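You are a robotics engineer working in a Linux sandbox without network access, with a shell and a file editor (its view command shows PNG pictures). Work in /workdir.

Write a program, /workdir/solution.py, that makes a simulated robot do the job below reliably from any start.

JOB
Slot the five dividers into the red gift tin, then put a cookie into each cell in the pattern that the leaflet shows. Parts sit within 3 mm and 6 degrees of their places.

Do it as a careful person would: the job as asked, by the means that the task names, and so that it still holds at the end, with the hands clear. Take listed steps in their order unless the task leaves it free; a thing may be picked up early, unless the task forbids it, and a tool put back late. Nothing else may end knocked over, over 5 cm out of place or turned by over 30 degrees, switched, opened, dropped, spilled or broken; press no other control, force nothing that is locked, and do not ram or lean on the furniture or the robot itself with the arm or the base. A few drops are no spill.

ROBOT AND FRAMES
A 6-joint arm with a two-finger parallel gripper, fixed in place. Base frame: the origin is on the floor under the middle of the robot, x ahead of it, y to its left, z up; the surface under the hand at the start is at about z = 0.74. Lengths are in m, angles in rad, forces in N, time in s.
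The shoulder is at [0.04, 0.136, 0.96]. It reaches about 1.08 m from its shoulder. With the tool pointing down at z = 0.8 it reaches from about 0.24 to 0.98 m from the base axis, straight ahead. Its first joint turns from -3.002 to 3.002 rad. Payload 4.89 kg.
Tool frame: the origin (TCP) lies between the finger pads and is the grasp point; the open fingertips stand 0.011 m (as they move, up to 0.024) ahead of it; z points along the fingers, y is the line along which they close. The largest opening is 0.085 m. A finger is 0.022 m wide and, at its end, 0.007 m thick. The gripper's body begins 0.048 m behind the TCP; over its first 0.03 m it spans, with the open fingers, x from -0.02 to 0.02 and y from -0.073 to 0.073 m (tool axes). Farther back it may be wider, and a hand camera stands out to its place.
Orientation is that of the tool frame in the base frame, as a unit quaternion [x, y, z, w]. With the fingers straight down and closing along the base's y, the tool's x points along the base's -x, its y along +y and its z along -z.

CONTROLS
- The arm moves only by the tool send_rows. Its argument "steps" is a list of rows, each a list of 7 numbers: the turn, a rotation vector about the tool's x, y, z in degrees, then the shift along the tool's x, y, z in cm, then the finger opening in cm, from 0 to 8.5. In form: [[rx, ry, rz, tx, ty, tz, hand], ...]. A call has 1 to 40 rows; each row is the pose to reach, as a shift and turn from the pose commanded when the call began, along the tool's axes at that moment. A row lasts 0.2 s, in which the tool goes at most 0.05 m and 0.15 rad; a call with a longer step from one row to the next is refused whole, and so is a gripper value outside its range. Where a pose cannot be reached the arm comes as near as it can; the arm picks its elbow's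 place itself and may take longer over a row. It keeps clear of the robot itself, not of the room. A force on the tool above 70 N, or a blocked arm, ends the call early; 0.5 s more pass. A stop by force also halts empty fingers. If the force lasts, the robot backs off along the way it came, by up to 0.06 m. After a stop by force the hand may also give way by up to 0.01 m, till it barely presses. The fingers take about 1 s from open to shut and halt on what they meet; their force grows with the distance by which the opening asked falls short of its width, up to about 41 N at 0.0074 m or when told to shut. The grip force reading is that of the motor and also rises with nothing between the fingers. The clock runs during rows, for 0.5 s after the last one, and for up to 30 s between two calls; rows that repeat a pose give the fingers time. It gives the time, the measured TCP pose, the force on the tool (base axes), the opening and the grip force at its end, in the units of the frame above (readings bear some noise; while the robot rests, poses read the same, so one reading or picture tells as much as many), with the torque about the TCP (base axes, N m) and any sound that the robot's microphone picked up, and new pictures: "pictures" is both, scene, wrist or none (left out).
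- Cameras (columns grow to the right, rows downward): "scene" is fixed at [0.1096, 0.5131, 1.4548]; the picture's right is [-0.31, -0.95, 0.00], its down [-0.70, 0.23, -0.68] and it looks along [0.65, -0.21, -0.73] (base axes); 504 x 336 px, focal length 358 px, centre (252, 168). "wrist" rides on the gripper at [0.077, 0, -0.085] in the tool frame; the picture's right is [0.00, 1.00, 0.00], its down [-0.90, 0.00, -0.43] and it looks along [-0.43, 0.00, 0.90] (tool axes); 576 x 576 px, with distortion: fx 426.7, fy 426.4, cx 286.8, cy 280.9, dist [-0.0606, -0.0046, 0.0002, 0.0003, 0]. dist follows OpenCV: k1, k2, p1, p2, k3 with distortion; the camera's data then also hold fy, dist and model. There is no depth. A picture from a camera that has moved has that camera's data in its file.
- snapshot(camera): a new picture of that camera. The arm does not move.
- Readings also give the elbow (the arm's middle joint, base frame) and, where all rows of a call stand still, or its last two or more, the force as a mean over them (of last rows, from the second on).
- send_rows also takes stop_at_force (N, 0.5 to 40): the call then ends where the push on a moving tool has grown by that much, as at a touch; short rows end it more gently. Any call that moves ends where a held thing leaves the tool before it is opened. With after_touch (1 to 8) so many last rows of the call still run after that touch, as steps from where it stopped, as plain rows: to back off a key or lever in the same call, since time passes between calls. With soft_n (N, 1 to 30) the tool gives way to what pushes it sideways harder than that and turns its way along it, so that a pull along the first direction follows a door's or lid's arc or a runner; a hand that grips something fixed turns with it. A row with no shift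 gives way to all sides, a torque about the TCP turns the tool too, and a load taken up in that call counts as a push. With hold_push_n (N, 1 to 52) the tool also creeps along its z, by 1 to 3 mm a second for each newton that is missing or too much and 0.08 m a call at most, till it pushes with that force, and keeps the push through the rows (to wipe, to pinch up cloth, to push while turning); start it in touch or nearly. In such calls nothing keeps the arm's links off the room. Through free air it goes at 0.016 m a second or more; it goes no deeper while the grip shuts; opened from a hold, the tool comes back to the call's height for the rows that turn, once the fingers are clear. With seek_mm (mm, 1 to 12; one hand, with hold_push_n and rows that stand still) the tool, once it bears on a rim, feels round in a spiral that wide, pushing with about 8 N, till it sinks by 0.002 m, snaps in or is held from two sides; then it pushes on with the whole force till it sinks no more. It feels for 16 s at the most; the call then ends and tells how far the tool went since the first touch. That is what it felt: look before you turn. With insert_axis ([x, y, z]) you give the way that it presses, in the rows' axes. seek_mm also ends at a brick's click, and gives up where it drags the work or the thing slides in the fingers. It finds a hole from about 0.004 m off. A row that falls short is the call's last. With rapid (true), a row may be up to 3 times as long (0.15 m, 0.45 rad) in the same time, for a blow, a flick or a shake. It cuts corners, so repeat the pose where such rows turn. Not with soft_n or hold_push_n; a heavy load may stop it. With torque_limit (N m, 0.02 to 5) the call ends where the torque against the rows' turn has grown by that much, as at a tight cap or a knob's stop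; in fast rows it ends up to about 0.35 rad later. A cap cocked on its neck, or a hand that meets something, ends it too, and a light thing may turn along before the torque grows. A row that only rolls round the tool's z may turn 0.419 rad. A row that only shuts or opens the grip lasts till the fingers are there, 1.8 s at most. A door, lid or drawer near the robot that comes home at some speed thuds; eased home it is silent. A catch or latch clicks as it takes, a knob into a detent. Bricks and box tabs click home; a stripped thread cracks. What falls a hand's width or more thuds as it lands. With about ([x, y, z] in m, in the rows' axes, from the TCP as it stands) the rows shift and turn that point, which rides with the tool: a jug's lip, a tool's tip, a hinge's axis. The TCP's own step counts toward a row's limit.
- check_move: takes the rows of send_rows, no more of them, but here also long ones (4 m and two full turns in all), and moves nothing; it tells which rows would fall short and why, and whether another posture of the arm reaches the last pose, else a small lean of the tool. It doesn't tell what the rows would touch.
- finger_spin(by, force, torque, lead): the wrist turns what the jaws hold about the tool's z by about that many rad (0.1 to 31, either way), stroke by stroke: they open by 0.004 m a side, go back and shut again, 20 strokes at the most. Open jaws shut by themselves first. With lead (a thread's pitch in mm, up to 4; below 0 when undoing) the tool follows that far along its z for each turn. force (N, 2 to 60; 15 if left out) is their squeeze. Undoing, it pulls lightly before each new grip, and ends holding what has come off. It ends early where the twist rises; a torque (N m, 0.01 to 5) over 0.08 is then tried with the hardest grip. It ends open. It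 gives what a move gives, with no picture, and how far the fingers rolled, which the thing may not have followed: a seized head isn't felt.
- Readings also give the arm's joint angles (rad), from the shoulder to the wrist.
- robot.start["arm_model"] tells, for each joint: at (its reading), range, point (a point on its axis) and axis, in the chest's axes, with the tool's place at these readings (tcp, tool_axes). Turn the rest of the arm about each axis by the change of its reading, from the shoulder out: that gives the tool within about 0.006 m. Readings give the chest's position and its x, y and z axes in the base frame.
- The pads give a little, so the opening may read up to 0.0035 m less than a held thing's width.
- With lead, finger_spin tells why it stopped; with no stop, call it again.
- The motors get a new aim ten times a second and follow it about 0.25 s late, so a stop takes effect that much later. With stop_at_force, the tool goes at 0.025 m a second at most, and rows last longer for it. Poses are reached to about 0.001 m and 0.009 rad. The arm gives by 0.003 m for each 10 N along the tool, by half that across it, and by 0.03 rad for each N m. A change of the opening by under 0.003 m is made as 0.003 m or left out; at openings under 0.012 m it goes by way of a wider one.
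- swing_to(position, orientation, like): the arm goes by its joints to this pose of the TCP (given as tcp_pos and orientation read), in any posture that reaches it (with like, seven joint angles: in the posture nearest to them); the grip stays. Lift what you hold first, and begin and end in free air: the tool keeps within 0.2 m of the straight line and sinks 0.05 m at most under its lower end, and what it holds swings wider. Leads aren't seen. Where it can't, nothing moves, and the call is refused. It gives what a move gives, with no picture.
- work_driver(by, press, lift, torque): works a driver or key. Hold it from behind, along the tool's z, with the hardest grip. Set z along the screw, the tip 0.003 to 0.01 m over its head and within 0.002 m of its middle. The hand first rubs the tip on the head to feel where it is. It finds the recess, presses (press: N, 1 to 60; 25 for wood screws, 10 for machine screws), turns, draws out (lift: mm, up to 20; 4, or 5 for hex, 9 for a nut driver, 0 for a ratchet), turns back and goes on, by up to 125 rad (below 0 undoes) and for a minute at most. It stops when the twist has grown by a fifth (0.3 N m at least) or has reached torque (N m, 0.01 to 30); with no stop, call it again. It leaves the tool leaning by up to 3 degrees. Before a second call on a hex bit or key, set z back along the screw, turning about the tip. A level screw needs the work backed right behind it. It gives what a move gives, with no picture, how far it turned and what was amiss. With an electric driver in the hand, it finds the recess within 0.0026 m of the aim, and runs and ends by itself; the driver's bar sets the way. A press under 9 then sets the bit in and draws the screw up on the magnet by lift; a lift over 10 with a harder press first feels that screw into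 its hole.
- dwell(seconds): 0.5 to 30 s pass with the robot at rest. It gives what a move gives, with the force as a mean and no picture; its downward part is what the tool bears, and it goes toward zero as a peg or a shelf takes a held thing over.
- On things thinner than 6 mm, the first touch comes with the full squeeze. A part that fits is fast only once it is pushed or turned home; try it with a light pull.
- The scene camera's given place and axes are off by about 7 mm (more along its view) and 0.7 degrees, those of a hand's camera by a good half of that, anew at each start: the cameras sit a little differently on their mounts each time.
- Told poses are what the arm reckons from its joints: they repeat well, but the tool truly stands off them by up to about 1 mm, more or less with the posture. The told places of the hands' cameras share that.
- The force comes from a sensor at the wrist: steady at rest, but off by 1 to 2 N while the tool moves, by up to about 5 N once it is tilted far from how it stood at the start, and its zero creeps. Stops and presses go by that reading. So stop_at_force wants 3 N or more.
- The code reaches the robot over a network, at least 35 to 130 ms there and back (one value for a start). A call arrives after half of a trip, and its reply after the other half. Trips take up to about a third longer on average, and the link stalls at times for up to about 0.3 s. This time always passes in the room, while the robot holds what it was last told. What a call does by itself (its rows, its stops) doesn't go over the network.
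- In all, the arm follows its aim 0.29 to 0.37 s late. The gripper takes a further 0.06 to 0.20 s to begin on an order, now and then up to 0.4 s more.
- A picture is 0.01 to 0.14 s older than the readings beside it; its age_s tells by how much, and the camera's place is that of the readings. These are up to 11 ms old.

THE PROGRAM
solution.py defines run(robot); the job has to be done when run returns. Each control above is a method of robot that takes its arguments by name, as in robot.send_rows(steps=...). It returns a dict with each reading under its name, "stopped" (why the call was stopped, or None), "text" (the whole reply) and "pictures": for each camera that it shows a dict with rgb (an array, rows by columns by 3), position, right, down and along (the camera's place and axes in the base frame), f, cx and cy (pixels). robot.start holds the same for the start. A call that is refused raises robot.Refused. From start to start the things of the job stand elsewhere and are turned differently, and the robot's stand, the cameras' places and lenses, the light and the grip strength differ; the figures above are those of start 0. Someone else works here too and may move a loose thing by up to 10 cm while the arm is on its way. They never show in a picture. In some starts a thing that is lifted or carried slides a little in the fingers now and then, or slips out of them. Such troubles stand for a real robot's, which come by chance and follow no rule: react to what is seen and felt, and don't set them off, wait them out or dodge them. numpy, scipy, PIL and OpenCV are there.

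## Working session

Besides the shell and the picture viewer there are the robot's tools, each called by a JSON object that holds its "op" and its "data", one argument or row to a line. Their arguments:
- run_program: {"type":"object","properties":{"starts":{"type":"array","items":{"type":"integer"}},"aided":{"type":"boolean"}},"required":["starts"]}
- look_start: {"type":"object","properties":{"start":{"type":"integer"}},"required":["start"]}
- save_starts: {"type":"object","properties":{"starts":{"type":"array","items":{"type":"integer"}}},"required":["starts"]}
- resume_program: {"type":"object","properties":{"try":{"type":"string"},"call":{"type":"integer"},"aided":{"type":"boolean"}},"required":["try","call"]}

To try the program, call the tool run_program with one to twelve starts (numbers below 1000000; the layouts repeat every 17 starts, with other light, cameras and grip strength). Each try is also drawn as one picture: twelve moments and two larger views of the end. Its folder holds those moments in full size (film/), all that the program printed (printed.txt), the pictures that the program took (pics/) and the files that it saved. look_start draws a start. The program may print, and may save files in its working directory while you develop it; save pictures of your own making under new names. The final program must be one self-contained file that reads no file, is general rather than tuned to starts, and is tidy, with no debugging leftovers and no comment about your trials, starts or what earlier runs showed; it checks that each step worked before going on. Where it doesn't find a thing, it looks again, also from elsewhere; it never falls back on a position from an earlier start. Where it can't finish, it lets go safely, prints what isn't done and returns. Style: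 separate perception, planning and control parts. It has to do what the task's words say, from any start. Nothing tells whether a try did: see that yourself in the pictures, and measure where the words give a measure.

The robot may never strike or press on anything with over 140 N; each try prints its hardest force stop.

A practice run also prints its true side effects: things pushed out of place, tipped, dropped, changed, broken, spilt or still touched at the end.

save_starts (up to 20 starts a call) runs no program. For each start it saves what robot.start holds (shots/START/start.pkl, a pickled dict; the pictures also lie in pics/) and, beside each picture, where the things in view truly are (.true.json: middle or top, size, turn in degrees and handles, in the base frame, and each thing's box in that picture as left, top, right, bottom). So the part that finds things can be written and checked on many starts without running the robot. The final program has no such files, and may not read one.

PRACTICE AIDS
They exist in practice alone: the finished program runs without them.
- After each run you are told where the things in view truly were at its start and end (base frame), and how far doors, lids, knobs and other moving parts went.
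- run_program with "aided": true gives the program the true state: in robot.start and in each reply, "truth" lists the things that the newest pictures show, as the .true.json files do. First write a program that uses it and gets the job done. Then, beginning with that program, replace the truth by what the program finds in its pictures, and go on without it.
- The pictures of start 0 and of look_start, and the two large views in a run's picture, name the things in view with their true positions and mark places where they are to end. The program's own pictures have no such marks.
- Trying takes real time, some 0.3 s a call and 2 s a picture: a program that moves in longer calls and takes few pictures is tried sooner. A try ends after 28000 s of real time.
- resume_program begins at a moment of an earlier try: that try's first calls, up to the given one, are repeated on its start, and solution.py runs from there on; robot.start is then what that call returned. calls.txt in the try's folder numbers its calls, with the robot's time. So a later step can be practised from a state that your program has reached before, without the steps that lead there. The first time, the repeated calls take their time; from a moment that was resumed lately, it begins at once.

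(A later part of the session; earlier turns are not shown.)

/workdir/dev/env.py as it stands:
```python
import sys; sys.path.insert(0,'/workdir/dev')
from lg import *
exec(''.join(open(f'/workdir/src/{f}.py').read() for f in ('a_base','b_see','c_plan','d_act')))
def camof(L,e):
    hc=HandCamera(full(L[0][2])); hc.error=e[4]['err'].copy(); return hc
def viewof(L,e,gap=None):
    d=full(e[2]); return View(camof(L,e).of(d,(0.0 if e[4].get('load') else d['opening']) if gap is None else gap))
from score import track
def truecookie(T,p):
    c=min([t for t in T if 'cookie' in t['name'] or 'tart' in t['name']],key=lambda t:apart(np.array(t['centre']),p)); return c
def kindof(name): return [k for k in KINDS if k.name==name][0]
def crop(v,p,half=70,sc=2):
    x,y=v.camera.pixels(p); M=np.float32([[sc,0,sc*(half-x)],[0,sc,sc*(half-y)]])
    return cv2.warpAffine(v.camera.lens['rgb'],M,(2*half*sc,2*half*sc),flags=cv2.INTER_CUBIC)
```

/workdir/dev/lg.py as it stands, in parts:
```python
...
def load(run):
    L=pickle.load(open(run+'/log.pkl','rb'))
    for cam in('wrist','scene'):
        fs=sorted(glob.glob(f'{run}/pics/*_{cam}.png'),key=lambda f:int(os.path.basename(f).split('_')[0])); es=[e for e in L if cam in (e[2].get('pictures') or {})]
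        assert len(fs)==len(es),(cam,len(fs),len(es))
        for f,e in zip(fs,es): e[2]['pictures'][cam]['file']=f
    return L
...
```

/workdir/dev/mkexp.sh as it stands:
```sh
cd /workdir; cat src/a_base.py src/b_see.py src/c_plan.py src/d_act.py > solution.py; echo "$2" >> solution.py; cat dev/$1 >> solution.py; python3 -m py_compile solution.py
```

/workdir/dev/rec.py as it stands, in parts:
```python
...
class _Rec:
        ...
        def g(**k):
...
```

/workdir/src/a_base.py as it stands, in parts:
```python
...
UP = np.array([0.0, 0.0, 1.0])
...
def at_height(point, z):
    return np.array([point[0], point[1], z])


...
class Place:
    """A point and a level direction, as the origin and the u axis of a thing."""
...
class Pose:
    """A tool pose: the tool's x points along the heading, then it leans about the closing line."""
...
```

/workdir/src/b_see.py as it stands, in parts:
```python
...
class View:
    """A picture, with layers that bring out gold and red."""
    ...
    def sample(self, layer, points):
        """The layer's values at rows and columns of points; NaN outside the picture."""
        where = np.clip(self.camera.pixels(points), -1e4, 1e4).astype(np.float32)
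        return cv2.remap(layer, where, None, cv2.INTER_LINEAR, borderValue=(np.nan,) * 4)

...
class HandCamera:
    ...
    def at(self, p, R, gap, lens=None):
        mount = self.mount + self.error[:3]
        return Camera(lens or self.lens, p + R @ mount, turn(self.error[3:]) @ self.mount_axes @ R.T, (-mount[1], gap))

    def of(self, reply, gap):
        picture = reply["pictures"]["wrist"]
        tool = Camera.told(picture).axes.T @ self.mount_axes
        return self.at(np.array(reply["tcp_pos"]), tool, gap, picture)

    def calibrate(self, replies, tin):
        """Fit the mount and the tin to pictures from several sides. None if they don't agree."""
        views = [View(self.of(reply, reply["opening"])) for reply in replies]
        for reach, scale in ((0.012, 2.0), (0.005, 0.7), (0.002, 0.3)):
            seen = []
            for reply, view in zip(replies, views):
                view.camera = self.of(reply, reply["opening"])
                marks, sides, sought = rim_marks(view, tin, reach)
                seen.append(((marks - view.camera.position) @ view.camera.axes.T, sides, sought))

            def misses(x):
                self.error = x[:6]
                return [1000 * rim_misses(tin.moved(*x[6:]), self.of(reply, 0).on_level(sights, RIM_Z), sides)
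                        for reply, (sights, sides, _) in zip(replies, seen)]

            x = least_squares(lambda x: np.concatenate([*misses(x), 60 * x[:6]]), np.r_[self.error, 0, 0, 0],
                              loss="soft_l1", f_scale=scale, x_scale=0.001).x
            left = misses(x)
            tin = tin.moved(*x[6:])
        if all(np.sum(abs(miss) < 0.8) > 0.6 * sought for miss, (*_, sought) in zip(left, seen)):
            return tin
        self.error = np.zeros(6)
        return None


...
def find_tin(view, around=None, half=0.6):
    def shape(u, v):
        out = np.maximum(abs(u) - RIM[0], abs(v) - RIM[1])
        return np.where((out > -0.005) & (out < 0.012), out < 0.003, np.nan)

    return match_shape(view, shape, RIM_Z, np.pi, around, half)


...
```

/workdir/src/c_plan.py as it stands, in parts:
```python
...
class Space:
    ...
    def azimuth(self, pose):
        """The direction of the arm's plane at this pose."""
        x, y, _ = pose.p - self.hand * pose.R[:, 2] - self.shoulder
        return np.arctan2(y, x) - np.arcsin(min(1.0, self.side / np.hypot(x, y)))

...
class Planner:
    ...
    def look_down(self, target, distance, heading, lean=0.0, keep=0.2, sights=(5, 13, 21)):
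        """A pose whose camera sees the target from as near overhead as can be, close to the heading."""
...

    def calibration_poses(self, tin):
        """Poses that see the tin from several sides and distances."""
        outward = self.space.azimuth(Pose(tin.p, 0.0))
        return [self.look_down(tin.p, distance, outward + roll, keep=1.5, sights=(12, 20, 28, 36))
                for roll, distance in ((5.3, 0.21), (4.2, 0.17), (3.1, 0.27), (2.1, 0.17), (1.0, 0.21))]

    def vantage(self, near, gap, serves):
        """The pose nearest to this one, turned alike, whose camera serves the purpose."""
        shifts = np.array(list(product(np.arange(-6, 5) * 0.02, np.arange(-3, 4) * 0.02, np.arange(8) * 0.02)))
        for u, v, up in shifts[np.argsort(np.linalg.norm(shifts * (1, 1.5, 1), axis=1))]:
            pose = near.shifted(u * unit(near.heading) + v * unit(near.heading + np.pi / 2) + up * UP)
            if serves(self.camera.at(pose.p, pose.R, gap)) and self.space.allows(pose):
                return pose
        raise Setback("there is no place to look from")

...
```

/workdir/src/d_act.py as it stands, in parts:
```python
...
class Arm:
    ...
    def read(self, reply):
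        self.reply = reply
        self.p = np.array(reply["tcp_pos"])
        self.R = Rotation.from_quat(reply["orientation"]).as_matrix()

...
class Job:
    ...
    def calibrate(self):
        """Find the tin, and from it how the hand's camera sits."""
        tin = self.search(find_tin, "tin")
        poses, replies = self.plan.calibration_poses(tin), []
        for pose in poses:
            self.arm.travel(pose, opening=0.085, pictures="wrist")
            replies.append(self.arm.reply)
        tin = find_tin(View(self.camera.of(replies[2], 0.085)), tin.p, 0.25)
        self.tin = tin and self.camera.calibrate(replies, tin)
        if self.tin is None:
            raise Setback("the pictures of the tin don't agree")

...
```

View /workdir/v/a.png

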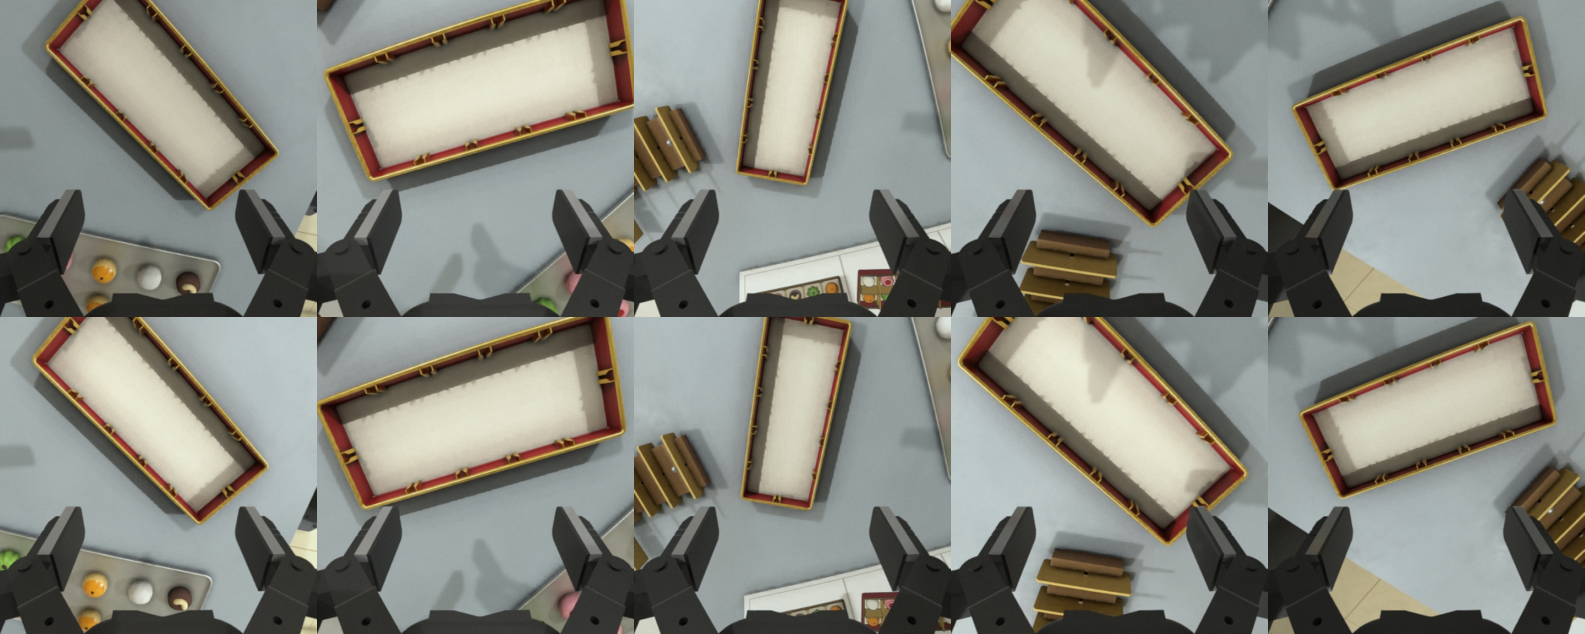

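```bash
cd /workdir && python3 - <<'E'
s=open('src/b_see.py').read()
s=s.replace("[*misses(x), 60 * x[:6]]","[*misses(x), 600 * x[:6]]")
open('src/b_see.py','w').write(s)
s=open('src/c_plan.py').read()
a=s.index("    def calibration_poses"); b=s.index("    def vantage")
s=s[:a]+'''    def calibration_poses(self, tin):
        """Poses that see the tin from several sides and distances, and in several parts of the picture."""
        outward = self.space.azimuth(Pose(tin.p, 0.0))
        return [self.look_down(Place(tin.p, outward + roll).at(0, aside), distance, outward + roll, sights=(18, 26, 34))
                for roll, distance, aside in ((5.3, 0.22, 0.05), (4.2, 0.18, -0.04), (3.1, 0.28, 0.0),
                                              (2.1, 0.18, 0.04), (1.0, 0.22, -0.05))]

'''.replace("sights=(18, 26, 34))","keep=1.5,\n                               sights=(18, 26, 34))")+s[b:]
open('src/c_plan.py','w').write(s)
s=open('src/d_act.py').read()
s=s.replace('''        tin = find_tin(View(self.camera.of(replies[2], 0.085)), tin.p, 0.25)
        self.tin = tin and self.camera.calibrate(replies, tin)
''','''        closer = (find_tin(View(self.camera.of(reply, 0.085)), tin.p, 0.25) for reply in replies[2:])
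        self.tin = self.camera.calibrate(replies, next(filter(None, closer), tin))
''')
open('src/d_act.py','w').write(s)
E
cat > /tmp/col.py <<'E'
exec(open('/workdir/dev/env.py').read())
ims=[]
for run in sorted(glob.glob('runs/02[048]*')+glob.glob('runs/019_start0')):
    L=load(run); es=[e for e in L if 'sight_divider' in e[3] and e[2].get('pictures') and e[4]['nd']==3]
    if not es: continue
    e=es[0]; v=viewof(L,e); T=[t for t in L[0][2]['truth'] if 'short' in t['name']]; rack=Place(at_height(T[2]['centre'],0.756),-np.pi/4)
    def c(P): 
        rgb=np.nanmedian(v.sample(v.rgb,P).reshape(-1,3),0); return '%.2f/%.2f/%.2f'%(np.nanmedian(v.sample(v.gold,P)),np.nanmedian(v.sample(v.gold_on_wood,P)),(rgb[1]-rgb[2])/max(rgb[0]-rgb[2],1))
    vv=np.arange(-0.02,0.02,0.001)[None]
    print(run[5:],'top',c(rack.at(-0.034,vv)+0.02*UP),'face',c(rack.at(0.0325,vv)+0.01*UP),'wood',c(rack.at(np.array([[-0.02],[-0.05],[-0.015]]),vv)),'table',c(rack.at(np.array([[-0.02],[-0.1]]),vv/4+0.055)-0.016*UP))
    P=rack.at(np.arange(-0.09,0.0,0.0001)[None],np.arange(-0.02,0.02,0.0005)[:,None]); pr=np.nanmean(v.sample(v.warm,P),0); g=gaussian_filter1d(np.nan_to_num(pr),4,order=1); br=np.nanmean(v.sample(v.rgb,P),0)[:,0]; gb=gaussian_filter1d(np.nan_to_num(br),4,order=1)
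    print('    end %.1f slot %.1f %.1f'%(-90+0.1*np.argmax(g[:170]),-75+0.1*np.argmin(gb[150:300]),-75+0.1*np.argmax(gb[150:300])))
E
python3 /tmp/col.py 2>/dev/null
```

```text
019_start0 top 0.45/0.48/0.69 face 0.50/0.32/0.59 wood 0.34/0.04/0.52 table 0.06/0.13/1.00
    end -81.0 slot -70.9 -66.9
020_start11 top 0.48/0.51/0.69 face 0.50/0.31/0.59 wood 0.34/0.03/0.51 table 0.07/0.14/1.01
    end -80.2 slot -70.1 -66.1
020_start16 top 0.42/0.42/0.67 face 0.49/0.28/0.58 wood 0.26/-0.05/0.48 table 0.04/0.06/0.88
    end -81.1 slot -71.0 -67.0
020_start2 top 0.44/0.50/0.70 face 0.46/0.30/0.59 wood 0.26/-0.01/0.50 table 0.01/0.06/1.77
    end -80.4 slot -70.4 -66.3
020_start8 top 0.44/0.46/0.68 face 0.50/0.27/0.58 wood 0.27/-0.04/0.49 table 0.03/0.03/0.64
    end -80.8 slot -70.7 -66.7
024_start11 top 0.48/0.51/0.68 face 0.50/0.31/0.58 wood 0.34/0.03/0.51 table 0.07/0.13/0.94
    end -80.5 slot -70.4 -66.3
024_start14 top 0.44/0.35/0.63 face 0.46/0.15/0.54 wood 0.32/-0.10/0.46 table 0.05/0.00/0.51
    end -79.7 slot -69.7 -65.6
024_start16 top 0.42/0.42/0.67 face 0.49/0.28/0.58 wood 0.27/-0.04/0.49 table 0.04/0.07/0.85
    end -81.1 slot -71.1 -67.0
024_start8 top 0.41/0.42/0.67 face 0.50/0.25/0.57 wood 0.28/-0.04/0.49 table 0.04/0.04/0.61
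    end -81.2 slot -71.2 -67.1
028_start18 top 0.45/0.54/0.72 face 0.48/0.35/0.60 wood 0.31/0.05/0.53 table 0.03/0.10/1.44
    end -80.5 slot -70.1 -66.1
028_start20 top 0.47/0.46/0.66 face 0.50/0.26/0.58 wood 0.28/-0.06/0.48 table 0.06/0.07/0.73
    end -80.0 slot -69.9 -65.8
028_start21 top 0.42/0.57/0.75 face 0.48/0.39/0.63 wood 0.32/0.10/0.54 table 0.02/0.11/2.27
    end -80.9 slot -70.6 -66.7
028_start22 top 0.40/0.47/0.71 face 0.45/0.31/0.60 wood 0.27/0.00/0.50 table -0.03/0.02/-4.50
    end -80.6 slot -70.5 -66.5
028_start23 top 0.42/0.51/0.72 face 0.45/0.33/0.61 wood 0.29/0.03/0.52 table -0.01/0.05/-0.97
    end -80.1 slot -69.9 -65.9
```

```bash
cd /workdir && ls -la . src dev && cat build.sh && cat src/a_base.py
```

```text
.:
total 104
drwxr-xr-x 10 agent agent  4096 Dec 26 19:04 .
drwxr-xr-x 22 root  root   4096 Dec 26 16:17 ..
drwxr-xr-x  2 agent agent  4096 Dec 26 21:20 __pycache__
-rwxr-xr-x  1 agent agent   176 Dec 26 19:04 build.sh
drwxr-xr-x  2 agent agent  4096 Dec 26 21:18 dev
drwxr-xr-x  2 agent agent  4096 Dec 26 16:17 pics
drwxr-xr-x 54 agent agent  4096 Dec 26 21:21 runs
drwxr-xr-x 19 agent agent  4096 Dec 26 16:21 shots
-rw-r--r--  1 agent agent 61258 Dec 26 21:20 solution.py
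drwxr-xr-x  2 agent agent  4096 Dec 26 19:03 src
drwxr-xr-x  3 agent agent  4096 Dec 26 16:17 start0
drwxr-xr-x  2 agent agent  4096 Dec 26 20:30 v

dev:
total 136
drwxr-xr-x  2 agent agent 4096 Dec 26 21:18 .
drwxr-xr-x 10 agent agent 4096 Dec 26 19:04 ..
-rw-r--r--  1 agent agent 1165 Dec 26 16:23 base.py
-rw-r--r--  1 agent agent  537 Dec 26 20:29 calls.py
-rw-r--r--  1 agent agent 1639 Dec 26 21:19 chk.py
-rw-r--r--  1 agent agent 4865 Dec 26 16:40 ctl0.py
-rw-r--r--  1 agent agent 1961 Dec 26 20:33 drops.py
-rw-r--r--  1 agent agent  485 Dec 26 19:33 dropstat.py
-rw-r--r--  1 agent agent  830 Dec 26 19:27 env.py
-rw-r--r--  1 agent agent 1420 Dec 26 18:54 ev.py
-rw-r--r--  1 agent agent 1707 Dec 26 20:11 events.py
-rw-r--r--  1 agent agent 1683 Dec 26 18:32 exp1.py
-rw-r--r--  1 agent agent 1699 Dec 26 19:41 exp_drop.py
-rw-r--r--  1 agent agent 2863 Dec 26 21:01 exp_nudge.py
-rw-r--r--  1 agent agent 1875 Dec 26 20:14 incell.py
-rw-r--r--  1 agent agent 1290 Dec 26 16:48 lg.py
-rw-r--r--  1 agent agent  173 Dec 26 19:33 mkexp.sh
-rw-r--r--  1 agent agent  426 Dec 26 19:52 mknudge.py
-rw-r--r--  1 agent agent  629 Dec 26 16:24 mont.py
-rw-r--r--  1 agent agent 5258 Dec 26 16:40 oracle.py
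-rw-r--r--  1 agent agent 1859 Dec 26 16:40 p0.py
-rw-r--r--  1 agent agent 1871 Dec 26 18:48 per0.py
-rw-r--r--  1 agent agent 1604 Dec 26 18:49 per1.py
-rw-r--r--  1 agent agent 2226 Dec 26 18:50 per2.py
-rw-r--r--  1 agent agent 1556 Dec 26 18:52 per3.py
-rw-r--r--  1 agent agent 4209 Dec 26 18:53 per4.py
-rw-r--r--  1 agent agent 4207 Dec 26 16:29 proto.py
-rw-r--r--  1 agent agent 1472 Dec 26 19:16 rec.py
-rw-r--r--  1 agent agent 2810 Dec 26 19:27 score.py
-rw-r--r--  1 agent agent  208 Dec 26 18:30 seq.py

src:
total 76
drwxr-xr-x  2 agent agent  4096 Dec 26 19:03 .
drwxr-xr-x 10 agent agent  4096 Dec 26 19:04 ..
-rw-r--r--  1 agent agent  5575 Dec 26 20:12 a_base.py
-rw-r--r--  1 agent agent 22110 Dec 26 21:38 b_see.py
-rw-r--r--  1 agent agent 12316 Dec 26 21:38 c_plan.py
-rw-r--r--  1 agent agent 20015 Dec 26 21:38 d_act.py
#!/bin/sh
cd /workdir
cat src/a_base.py src/b_see.py src/c_plan.py src/d_act.py > solution.py
[ "$1" = dev ] && cat dev/rec.py >> solution.py
python3 -m py_compile solution.py
"""Slot five dividers into the gift tin, then fill its ten cells as the leaflet shows."""
from dataclasses import dataclass, replace
from itertools import product

import cv2
import numpy as np
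from scipy.ndimage import gaussian_filter1d
from scipy.optimize import least_squares
from scipy.spatial.transform import Rotation

# ======================================================================================
# The parts, and geometry (metres, radians, newtons; base frame)
# ======================================================================================

UP = np.array([0.0, 0.0, 1.0])
TABLE_Z = 0.74
FLOOR_Z = TABLE_Z + 0.004        # inside of the tin and of the tray
RIM_Z = TABLE_Z + 0.0225         # axis of the gold bead on the tin's rim
RIM = (0.1117, 0.0458)           # half length and half width of that axis
BEAD = 0.0015                    # its radius
DIVIDER_HEIGHT, DIVIDER_THICKNESS, CHAMFER = 0.030, 0.003, 0.002
LONG, SHORT = 0.218, 0.086       # lengths of the dividers
GRID_Z = FLOOR_Z + DIVIDER_HEIGHT            # top of a divider in the tin
RACK_Z = TABLE_Z + 0.006 + DIVIDER_HEIGHT    # top of a divider in the rack
RACK_PITCH = 0.034
CELL_PITCH, ROW_OFFSET = 0.044, 0.0224
CELL_HALF = (CELL_PITCH - DIVIDER_THICKNESS) / 2
COOKIE_RADIUS = 0.0145
PANEL_Z = TABLE_Z + 0.056        # middle of the leaflet's picture "from above"
LEAFLET_LEAN = np.radians(25)

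# The middles of the cells in the tin's axes: the leaflet's upper row, then its lower row.
CELLS = [(column * CELL_PITCH, row * ROW_OFFSET) for row in (1, -1) for column in range(-2, 3)]


@dataclass(frozen=True)
class Divider:
    name: str
    length: float
    in_rack: float       # place along the rack
    in_tin: float        # place along the tin
    turn: float          # angle to the tin


DIVIDERS = [Divider("long divider", LONG, 2 * RACK_PITCH, 0.0, 0.0)] + [
    Divider(f"short divider {i + 1}", SHORT, (i - 2) * RACK_PITCH, (i - 1.5) * CELL_PITCH, np.pi / 2)
    for i in range(4)]


@dataclass(frozen=True)
class Mark:
    """What stands out on a cookie from above: all that lies within a radius of the spine."""
    height: float
    radius: float
    contrast: tuple      # how it differs from what is round it: brighter, redder, yellower
    spine: tuple = ((0.0, 0.0),)


@dataclass(frozen=True)
class Kind:
    name: str
    height: float
    waist: float         # height at which its outline is seen
    real: tuple          # its tint against the grey tray or table
    printed: tuple       # its tint against the leaflet's paper
    mark: Mark


CASHEW = tuple((0.0006 + 0.007 * np.cos(a), -0.003 + 0.007 * np.sin(a)) for a in np.linspace(0.2, 2.94, 9))
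KINDS = [Kind("snow cookie", 0.020, 0.0097, (0.40, 0.00, -0.03), (-0.20, 0.02, 0.05),
              Mark(0.012, COOKIE_RADIUS, (0.7, -0.35, -0.7))),
         Kind("strawberry cookie", 0.016, 0.0095, (0.20, 0.34, -0.07), (-0.64, 0.36, 0.03),
              Mark(0.0165, 0.007, (0.0, 1.5, 0.0))),
         Kind("chocolate cashew cookie", 0.019, 0.0077, (-0.50, 0.20, 0.11), (-0.77, 0.11, 0.20),
              Mark(0.017, 0.0033, (0.6, 0.0, 0.3), CASHEW)),
         Kind("pandan cookie", 0.016, 0.0070, (0.00, -0.23, 0.60), (-0.74, -0.13, 0.42),
              Mark(0.016, 0.0035, (-0.3, 1.0, -1.0))),
         Kind("pineapple tart", 0.022, 0.0130, (0.15, 0.33, 0.85), (-0.55, 0.31, 0.48),
              Mark(0.022, 0.002, (-1.0, 0.0, 0.0)))]


def unit(angle):
    return np.array([np.cos(angle), np.sin(angle), 0.0])


def wrap(angle, period=2 * np.pi):
    return (angle + period / 2) % period - period / 2


def turn(rotation_vector):
    return Rotation.from_rotvec(rotation_vector).as_matrix()


def turn_of(matrix):
    return Rotation.from_matrix(matrix).as_rotvec()


def at_height(point, z):
    return np.array([point[0], point[1], z])


def apart(a, b):
    """The level distance between two points."""
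    return np.hypot(*(a - b)[:2])


def ring(radii, count):
    """Level offsets on circles: a row for each direction, a column for each radius."""
    return np.array([np.outer(radii, unit(2 * np.pi * i / count)) for i in range(count)])


@dataclass(frozen=True, eq=False)
class Place:
    """A point and a level direction, as the origin and the u axis of a thing."""
    p: np.ndarray
    angle: float

    def at(self, u, v=0.0):
        return (self.p + np.multiply.outer(u, unit(self.angle))
                + np.multiply.outer(v, unit(self.angle + np.pi / 2)))

    def local(self, points):
        return (points - self.p) @ unit(self.angle), (points - self.p) @ unit(self.angle + np.pi / 2)

    def moved(self, u, v, angle):
        return Place(self.at(u, v), self.angle + angle)

    def grid(self, half, step):
        """Points of a level square round the place: columns run along u, rows along v."""
        line = np.arange(-round(half / step), round(half / step) + 1) * step
        return self.at(line[None, :], line[:, None])


@dataclass(frozen=True, eq=False)
class Pose:
    """A tool pose: the tool's x points along the heading, then it leans about the closing line."""
    p: np.ndarray
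    heading: float
    lean: float = 0.0

    @property
    def R(self):
        x, c, s = unit(self.heading), np.cos(self.lean), np.sin(self.lean)
        return np.column_stack([c * x + s * UP, unit(self.heading - np.pi / 2), s * x - c * UP])

    def shifted(self, shift):
        return replace(self, p=self.p + shift)

    def raised(self, height):
        return self.shifted(height * UP)


class Setback(Exception):
    """A step did not work; it may be tried again."""
```

```bash
cd /workdir && cat src/b_see.py
```

```text
# ======================================================================================
# Perception: cameras
# ======================================================================================

FINGERTIP_ROW = 315      # in a wrist picture, the fingers show below this row
FINGERTIP_DEPTH = 0.125  # their distance from the camera
BLUR = 0.9               # pixels by which gold bleeds into what lies beside it


class Camera:
    """A lens at a place. For the hand's camera, gap is the middle and the width of the room between the fingers."""

    def __init__(self, lens, position, axes, gap=None):
        self.lens, self.position, self.axes, self.gap = lens, position, axes, gap

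    @classmethod
    def told(cls, picture):
        axes = np.array([picture[name] for name in ("right", "down", "along")])
        return cls(picture, np.array(picture["position"]), axes)

    def pixels(self, points):
        lens = self.lens
        x, y, z = np.moveaxis((points - self.position) @ self.axes.T, -1, 0)
        x, y = x / np.maximum(z, 1e-3), y / np.maximum(z, 1e-3)
        k1, k2, p1, p2, k3 = lens.get("dist", np.zeros(5))
        r2 = np.minimum(x * x + y * y, 2.0)
        radial = 1 + r2 * (k1 + r2 * (k2 + r2 * k3))
        x, y = (x * radial + 2 * p1 * x * y + p2 * (r2 + 2 * x * x),
                y * radial + 2 * p2 * x * y + p1 * (r2 + 2 * y * y))
        return np.stack([lens["cx"] + lens["f"] * x, lens["cy"] + lens.get("fy", lens["f"]) * y], -1)

    def shows(self, points, margin=0):
        """Which points lie in the picture, and not behind the fingers."""
        column, row = np.moveaxis(self.pixels(points), -1, 0)
        height, width = self.lens["rgb"].shape[:2]
        inside = (np.minimum(column, width - 1 - column) > margin) & (np.minimum(row, height - 1 - row) > margin)
        if self.gap is None:
            return inside
        middle, width = self.gap
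        between = abs((column - self.lens["cx"]) / self.lens["f"] * FINGERTIP_DEPTH - middle) < width / 2 - 0.003
        return inside & ((row < FINGERTIP_ROW - margin) | between)

    def pixel_size(self, points):
        return np.linalg.norm(points - self.position, axis=-1) / self.lens["f"]

    def on_level(self, sights, z):
        """Where lines of sight, given in the camera's axes, meet the level z."""
        rays = sights @ self.axes
        return self.position + rays * (z - self.position[2]) / rays[..., 2:]

    def behind(self, points, z):
        """Where the lines of sight through these points meet the level z."""
        return self.on_level((points - self.position) @ self.axes.T, z)

    def slant(self, point):
        """How far the line of sight to a point runs on, level, for each metre that it falls."""
        return at_height(point - self.position, 0) / (self.position[2] - point[2])


class View:
    """A picture, with layers that bring out gold and red."""

    def __init__(self, camera):
        self.camera = camera
        self.rgb = camera.lens["rgb"].astype(np.float32)
        red, green, blue = cv2.split(cv2.GaussianBlur(self.rgb, (0, 0), 0.6))
        light = (red + green + blue) / 3 + 15
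        self.gold = (green - blue) / light
        self.gold_on_wood = 2 * np.maximum((2 * green - red - blue) / light, -0.05)
        self.warm = np.minimum((red - blue) / light, 0.8)
        self.middle = camera.on_level(UP, TABLE_Z)

    def sample(self, layer, points):
        """The layer's values at rows and columns of points; NaN outside the picture."""
        where = np.clip(self.camera.pixels(points), -1e4, 1e4).astype(np.float32)
        return cv2.remap(layer, where, None, cv2.INTER_LINEAR, borderValue=(np.nan,) * 4)

    def slope(self, layer, points, ways, reach, step=0.0001):
        """The layer's rise per millimetre at shifts of each point along its way, and those shifts."""
        shifts = np.arange(-round(reach / step), round(reach / step) + 1) * step
        profile = self.sample(layer, points[:, None] + shifts[:, None] * ways[..., None, :])
        return gaussian_filter1d(profile, 0.0008 / step, axis=1, order=1) * 0.001 / step, shifts


class HandCamera:
    """The camera on the gripper. How it truly sits on its mount is found from pictures of the tin."""

    def __init__(self, start):
        told = Camera.told(start["pictures"]["wrist"])
        tool = Rotation.from_quat(start["orientation"]).as_matrix()
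        self.lens = told.lens
        self.mount = tool.T @ (told.position - start["tcp_pos"])
        self.mount_axes = told.axes @ tool
        self.error = np.zeros(6)

    def at(self, p, R, gap, lens=None):
        mount = self.mount + self.error[:3]
        return Camera(lens or self.lens, p + R @ mount, turn(self.error[3:]) @ self.mount_axes @ R.T, (-mount[1], gap))

    def of(self, reply, gap):
        picture = reply["pictures"]["wrist"]
        tool = Camera.told(picture).axes.T @ self.mount_axes
        return self.at(np.array(reply["tcp_pos"]), tool, gap, picture)

    def calibrate(self, replies, tin):
        """Fit the mount and the tin to pictures from several sides. None if they don't agree."""
        views = [View(self.of(reply, reply["opening"])) for reply in replies]
        for reach, scale in ((0.012, 2.0), (0.005, 0.7), (0.002, 0.3)):
            seen = []
            for reply, view in zip(replies, views):
                view.camera = self.of(reply, reply["opening"])
                marks, sides, sought = rim_marks(view, tin, reach)
                seen.append(((marks - view.camera.position) @ view.camera.axes.T, sides, sought))

            def misses(x):
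                self.error = x[:6]
                return [1000 * rim_misses(tin.moved(*x[6:]), self.of(reply, 0).on_level(sights, RIM_Z), sides)
                        for reply, (sights, sides, _) in zip(replies, seen)]

            x = least_squares(lambda x: np.concatenate([*misses(x), 600 * x[:6]]), np.r_[self.error, 0, 0, 0],
                              loss="soft_l1", f_scale=scale, x_scale=0.001).x
            left = misses(x)
            tin = tin.moved(*x[6:])
        if all(np.sum(abs(miss) < 0.8) > 0.6 * sought for miss, (*_, sought) in zip(left, seen)):
            return tin
        self.error = np.zeros(6)
        return None


# ======================================================================================
# Perception: the tin, the rack and the dividers
# ======================================================================================

def match_shape(view, shape, z, period, around, half):
    """The place on the level z where a warm-coloured shape fits best; None if it fits nowhere."""
    step, size = max(0.002, half / 150), 0.15
    grid = Place(at_height(view.middle if around is None else around, z), 0.0).grid(half, step)
    plane, shown = view.sample(view.warm, grid), view.camera.shows(grid, 1)
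    if not shown.any():
        return None
    plane = np.where(shown, plane, np.median(plane[shown]))
    best, place = 0.63, None
    for angle in np.arange(0, period, 10 * step):
        local = Place(np.zeros(3), -angle).grid(size, step)
        drawn = shape(local[..., 0], local[..., 1]).astype(np.float32)
        used = np.isfinite(drawn).astype(np.float32)
        drawn = np.nan_to_num(drawn - np.nanmean(drawn))
        mean, square = (cv2.filter2D(plane ** power, -1, used / used.sum()) for power in (1, 2))
        spread = np.sqrt((np.maximum(square - mean ** 2, 0) + 0.06 ** 2) * used.sum())
        score = cv2.filter2D(plane, -1, drawn / np.linalg.norm(drawn)) / spread
        if score.max() > best:
            best, place = score.max(), Place(grid[np.unravel_index(score.argmax(), score.shape)], angle)
    return place


def find_tin(view, around=None, half=0.6):
    def shape(u, v):
        out = np.maximum(abs(u) - RIM[0], abs(v) - RIM[1])
        return np.where((out > -0.005) & (out < 0.012), out < 0.003, np.nan)

    return match_shape(view, shape, RIM_Z, np.pi, around, half)


def find_rack(view, around=None, half=0.6):
    """The middle of the full rack, with the long divider toward +u."""
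    def shape(u, v):
        block = np.maximum(abs(u) - 2.3 * RACK_PITCH, abs(v) - 0.034)
        bar = np.maximum(abs(u - 2 * RACK_PITCH) - 0.004, abs(v) - LONG / 2)
        return np.where((block < 0.025) | (bar < 0.012), np.minimum(block, bar) < 0, np.nan)

    return match_shape(view, shape, RACK_Z - 0.015, 2 * np.pi, around, half)


def stripe_marks(view, layer, points, outward, half_width, reach):
    """The middles of a stripe in this layer near the points, and for which of them it was sought and found."""
    half_width = half_width + BLUR * view.camera.pixel_size(points)[:, None]
    outer, shifts = view.slope(layer, points + half_width * outward, outward, reach)
    inner, _ = view.slope(layer, points - half_width * outward, outward, reach)
    sought = np.isfinite(outer + inner).all(1) & view.camera.shows(points)
    match = np.nan_to_num(np.minimum(inner.clip(0), -outer) - outer)
    return points + shifts[match.argmax(1), None] * outward, sought, sought & (match.max(1) > 0.12)


def rim_points(tin):
    """Points along the straight parts of the rim, and the side, 0 to 3, that each lies on."""
    points, sides = [], []
    for side in range(4):
        along = np.arange(0.01 - RIM[1 - side % 2], RIM[1 - side % 2] - 0.009, 0.002)
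        points.append(tin.moved(0, 0, side * np.pi / 2).at(RIM[side % 2], along))
        sides += [side] * len(along)
    return np.vstack(points), np.array(sides)


def rim_marks(view, tin, reach):
    """Points on the rim's bead near where it is expected, their sides, and how many were sought."""
    points, sides = rim_points(tin)
    outward = ring([1.0], 4)[sides, 0] @ turn(-tin.angle * UP)
    sight = points - view.camera.position
    half_width = BEAD * np.hypot(1, (sight * outward).sum(1) / sight[:, 2])
    marks, sought, found = stripe_marks(view, view.gold, points, outward, half_width[:, None], reach)
    return marks[found], sides[found], sought.sum()


def rim_misses(tin, marks, sides):
    u, v = tin.local(marks)
    return np.choose(sides, [u - RIM[0], v - RIM[1], -u - RIM[0], -v - RIM[1]])


def fixes_tin(sides, least=1.0):
    """Whether marks on these sides tell the tin's place both along and across it."""
    return np.sum(sides % 2 == 0) >= 12 * least and np.sum(sides % 2 == 1) >= 30 * least


def fit_tin(view, guess):
    """The tin near the guess, and whether the picture fixes it fully; None if the rim isn't there."""
    tin = guess
    for reach, scale in ((0.006, 1.0), (0.002, 0.3)):
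        marks, sides, sought = rim_marks(view, tin, reach)
        x = least_squares(lambda x: np.r_[1000 * rim_misses(guess.moved(*x), marks, sides), x * (150, 150, 30)],
                          np.zeros(3), loss="soft_l1", f_scale=scale, x_scale=0.001).x
        tin = guess.moved(*x)
    good = abs(rim_misses(tin, marks, sides)) < 0.0008
    if good.sum() < 0.5 * sought:
        return None, False
    return tin, fixes_tin(sides[good])


def fit_top_edge(view, guess, length):
    """The line of an upright divider's top edge near the guess; None if it isn't there."""
    edge = guess
    for reach, scale in ((0.009, 1.0), (0.002, 0.3)):
        points = edge.at(np.arange(0.006 - length / 2, length / 2 - 0.005, 0.001))
        across = unit(edge.angle + np.pi / 2)
        marks, sought, found = stripe_marks(view, view.gold_on_wood, points, across, DIVIDER_THICKNESS / 2, reach)
        if found.sum() < 15:
            return None
        u, v = edge.local(marks[found])
        fit = least_squares(lambda x: 1000 * (v - x[0] - x[1] * u), [np.median(v), 0.0],
                            loss="cauchy", f_scale=scale, x_scale=(0.001, 0.02))
        edge = edge.moved(0, *fit.x)
    return edge if np.sum(abs(fit.fun) < 0.7) > 0.4 * sought.sum() else None


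def divider_ends(camera, edge, length):
    """The two points, level with the top edge, behind which the divider's outline ends."""
    corners = [edge.at(sign * u) - depth * UP for sign in (-1, 1) for u, depth in (
        (length / 2 - CHAMFER, 0), (length / 2, CHAMFER), (length / 2, DIVIDER_HEIGHT - CHAMFER))]
    u, _ = edge.local(camera.behind(np.array(corners), edge.p[2]))
    return edge.at(np.array([u.min(), u.max()]))


def fit_divider(view, guess, length):
    """The middle of the top edge of a divider that stands free, and its direction; or None."""
    edge = fit_top_edge(view, guess, length)
    if edge is None:
        return None
    ends = divider_ends(view.camera, edge, length)
    slope, shifts = view.slope(view.gold, ends, unit(edge.angle), 0.012)
    fall = np.nan_to_num(slope * [[1], [-1]]).clip(0)
    both = gaussian_filter1d(fall, 8, axis=1).prod(0)
    near = abs(shifts - shifts[both.argmax()]) < 0.002
    if both.max() == 0 or (fall * near).max(1).min() < 0.03:
        return None
    return edge.moved(shifts[(fall * near).argmax(1)].mean(), 0, 0)


# ======================================================================================
# Perception: the cookies and the leaflet
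# ======================================================================================

@dataclass(frozen=True, eq=False)
class Cookie:
    kind: Kind
    p: np.ndarray


def tint(rgb, ground):
    """A colour against its ground: brightness, redness and yellowness, as logarithms."""
    red, green, blue = np.moveaxis(np.log((rgb + 10) / (ground + 10)), -1, 0)
    return np.stack([(red + green) / 2, red - green, green - blue], -1)


def nearest_kind(colour, known, spread):
    """The kind whose known tint is nearest to the colour, None if none is near; and how far off it is."""
    misses = [np.linalg.norm((colour - getattr(kind, known)) / spread) for kind in KINDS]
    return KINDS[np.argmin(misses)] if min(misses) < 2 else None, min(misses)


def outline(camera, centre, height, radii, count):
    """Level rings round a cookie, stretched as its outline is by a slanting view."""
    slant = camera.slant(centre)
    stretch = np.eye(3) + 0.5 * (height / 2 / COOKIE_RADIUS) ** 2 * np.outer(slant, slant)
    return centre + ring(radii, count) @ stretch


def round_spots(view, around, half, least):
    """Places where edges run round a circle of a cookie's size, the best first."""
    step = 0.001 if half < 0.3 else 0.002
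    grid = Place(at_height(around, FLOOR_Z + 0.009), 0.0).grid(half, step)
    plane = cv2.GaussianBlur(np.log(view.sample(view.rgb, grid) + 10), (0, 0), 0.001 / step)
    dv, du = (np.nan_to_num(slope) for slope in np.gradient(plane, axis=(0, 1)))
    score = np.zeros(grid.shape[:2], np.float32)
    for x, y, _ in ring([1.0], 24)[:, 0].astype(np.float32):
        edge = np.linalg.norm(x * du + y * dv, axis=2) - 1.5 * np.linalg.norm(x * dv - y * du, axis=2)
        edge = cv2.dilate(np.clip(edge / 0.04, 0, 1), np.ones((3, 3), np.uint8))
        shift = np.c_[np.eye(2), -np.array([x, y]) * COOKIE_RADIUS / step]
        score += cv2.warpAffine(edge, shift, edge.shape[::-1]) / 24
    score = cv2.GaussianBlur(score, (0, 0), 1) * view.camera.shows(grid)
    while score.max() > least:
        row, column = np.unravel_index(score.argmax(), score.shape)
        yield grid[row, column]
        cv2.circle(score, (int(column), int(row)), int(0.025 / step), 0, -1)


def fit_cookie(view, spot, kind):
    """The cookie whose outline is centred near the line of sight through the spot; or None."""
    centre = spot + (spot[2] - FLOOR_Z - kind.waist) * (view.camera.slant(spot) - UP)
    radii, rays = np.arange(0.010, 0.019, 0.0002), ring([1.0], 48)[:, 0, :2]
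    for width in (0.003, 0.002):
        profile = np.log(view.sample(view.rgb, outline(view.camera, centre, kind.height, radii, 48)) + 10)
        edge = np.nan_to_num(np.linalg.norm(gaussian_filter1d(profile, 2, axis=1, order=1), axis=2))
        found = radii[(edge * np.exp(-0.5 * ((radii - COOKIE_RADIUS) / width) ** 2)).argmax(1)]
        fit = least_squares(lambda x: 1000 * (found - COOKIE_RADIUS) - rays @ x[:2] - x[2], np.zeros(3),
                            loss="cauchy", f_scale=0.7)
        centre = centre + at_height(fit.x / 1000, 0)
    return Cookie(kind, at_height(centre, FLOOR_Z)) if np.mean(abs(fit.fun) < 1.5) > 0.7 else None


def cookie_at(view, spot, uneven=0.45):
    """The cookie that lies in the open at this spot, on the tray or the table; or None."""
    body, ground = (outline(view.camera, spot, 0.02, radii, 24) for radii in ([0.008, 0.010, 0.012], [0.019, 0.021]))
    shown = view.camera.shows(ground, 1)
    if shown.mean() < 0.6 or not view.camera.shows(body, 1).all():
        return None
    body, ground = view.sample(view.rgb, body).reshape(-1, 3), view.sample(view.rgb, ground)[shown]
    grey = np.median(ground, 0)
    colourful = np.linalg.norm(tint(ground, grey.mean())[:, 1:] - (0.0, 0.05), axis=1)
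    if np.percentile(colourful, 70) > 0.3 or np.percentile(abs(tint(ground, grey)[:, 0]), 70) > uneven:
        return None
    colour = tint(np.median(body, 0), grey)
    kind, _ = nearest_kind(colour, "real", (0.35, 0.12, 0.22))
    return fit_cookie(view, spot, kind) if kind and colour @ kind.real > 0.3 * np.dot(kind.real, kind.real) else None


def find_cookies(view, around=None, half=0.6, least=0.88, uneven=0.45):
    spots = round_spots(view, view.middle if around is None else around, half, least)
    return [cookie for spot in spots for cookie in [cookie_at(view, spot, uneven)] if cookie]


def lies_still(view, cookie):
    """Whether the picture shows this cookie where it was."""
    seen = cookie_at(view, cookie.p + cookie.kind.waist * UP)
    return seen is not None and seen.kind is cookie.kind and apart(seen.p, cookie.p) < 0.005


def find_tray(view):
    """The middle of the group of cookies; None if there is no such group."""
    cookies = find_cookies(view, least=0.95, uneven=0.15)
    groups = [[other for other in cookies if apart(other.p, cookie.p) < 0.15] for cookie in cookies]
    group = max(groups, key=lambda group: (len({cookie.kind for cookie in group}), len(group)), default=[])
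    return np.mean([cookie.p for cookie in group], 0) if len({cookie.kind for cookie in group}) > 2 else None


def cookie_in_cell(view, cell, kind):
    """The cookie of this kind in the cell at this place, found by its mark; None if there is none."""
    mark, step = kind.mark, 0.0004
    grid = Place(cell.p + mark.height * UP, cell.angle).grid(0.028, step)
    plane = tint(view.sample(view.rgb, grid), 0.0) @ mark.contrast
    unhidden = np.abs(cell.local(view.camera.behind(grid, GRID_Z))).max(0) < CELL_HALF - 0.0005
    shown = np.float32(unhidden & view.camera.shows(grid, 1))
    plane = np.float32(np.nan_to_num(plane) * shown)

    def mean(area):
        return cv2.filter2D(plane, -1, np.float32(area)) / np.maximum(cv2.filter2D(shown, -1, np.float32(area)), 1)

    score = np.zeros_like(plane)
    for angle in np.radians(np.arange(0, 360, 15 if len(mark.spine) > 1 else 360)):
        local = Place(np.zeros(3), angle).grid(0.018, step)[..., None, :2]
        outside = np.linalg.norm(local - mark.spine, axis=-1).min(-1) - mark.radius
        score = np.maximum(score, mean(abs(outside + 0.002) < 0.002) - mean(abs(outside - 0.0015) < 0.0015))
    score *= np.abs(cell.local(grid)).max(0) < 0.008
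    best = np.unravel_index(score.argmax(), score.shape)
    return Cookie(kind, at_height(grid[best], FLOOR_Z)) if score[best] > 0.42 else None


@dataclass(frozen=True, eq=False)
class Leaflet:
    pattern: tuple       # the kind of cookie for each of CELLS
    place: Place         # of its picture "from above": u runs to the reader's right, v away from the reader


def dark_panels(view):
    """The corners of dark four-sided patches on a bright ground, clockwise from the start of a long side."""
    blue = cv2.GaussianBlur(view.rgb[..., 2], (0, 0), 0.6)
    for width, level in product((31, 91), (0.85, 0.75, 0.65, 0.55)):
        paper = cv2.morphologyEx(blue, cv2.MORPH_CLOSE, np.ones((width, width), np.uint8))
        for patch in cv2.findContours(np.uint8(blue < level * paper), cv2.RETR_LIST, cv2.CHAIN_APPROX_SIMPLE)[0]:
            hull = cv2.convexHull(patch)
            if cv2.contourArea(patch) < max(250, 0.8 * cv2.contourArea(hull)):
                continue
            corners = np.float32(cv2.approxPolyDP(hull, 0.04 * cv2.arcLength(hull, True), True)[:, 0])
            if len(corners) == 4:
                corners = corners if cv2.contourArea(corners, True) > 0 else corners[::-1]
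                sides = np.linalg.norm(np.roll(corners, -1, 0) - corners, axis=1)
                yield np.roll(corners, int(sides[1::2].sum() > sides[::2].sum()), 0)


def read_panel(view, corners):
    """The kinds of cookie in a picture of the tin from above, and how badly their colours fit."""
    drawing = cv2.getPerspectiveTransform(np.float32([[-1, 1], [1, 1], [1, -1], [-1, -1]] * np.array(RIM)), corners)

    def colours(points):
        return cv2.remap(view.rgb, cv2.perspectiveTransform(np.float32(points), drawing), None, cv2.INTER_LINEAR)

    paper = np.median(colours([list(product(np.linspace(-0.11, 0.11, 11), (-0.06, 0.06)))])[0], 0)
    cells = colours(np.array(CELLS)[:, None] + ring([0.006, 0.009, 0.012], 12).reshape(-1, 3)[:, :2]).mean(1)
    pattern, misses = zip(*(nearest_kind(colour, "printed", (0.2, 0.09, 0.13)) for colour in tint(cells, paper)))
    return pattern, sum(misses) if all(pattern.count(kind) == 2 for kind in KINDS) else np.inf


def find_leaflet(view):
    """The pattern that the leaflet shows, and where it stands; None if it can't be read."""
    readings = [(*read_panel(view, corners), corners) for corners in dark_panels(view)]
    pattern, miss, corners = min(readings, key=lambda reading: reading[1], default=(None, np.inf, None))
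    if miss > len(CELLS):
        return None
    lens = view.camera.lens
    a, b, c, d = view.camera.on_level(np.c_[(corners - (lens["cx"], lens["cy"])) / lens["f"], np.ones(4)], PANEL_Z)
    middle, right = (a + b + c + d) / 4, b + c - a - d
    right *= np.sign(np.cross(right, middle)[2])
    return Leaflet(pattern, Place(middle, np.arctan2(right[1], right[0])))
```

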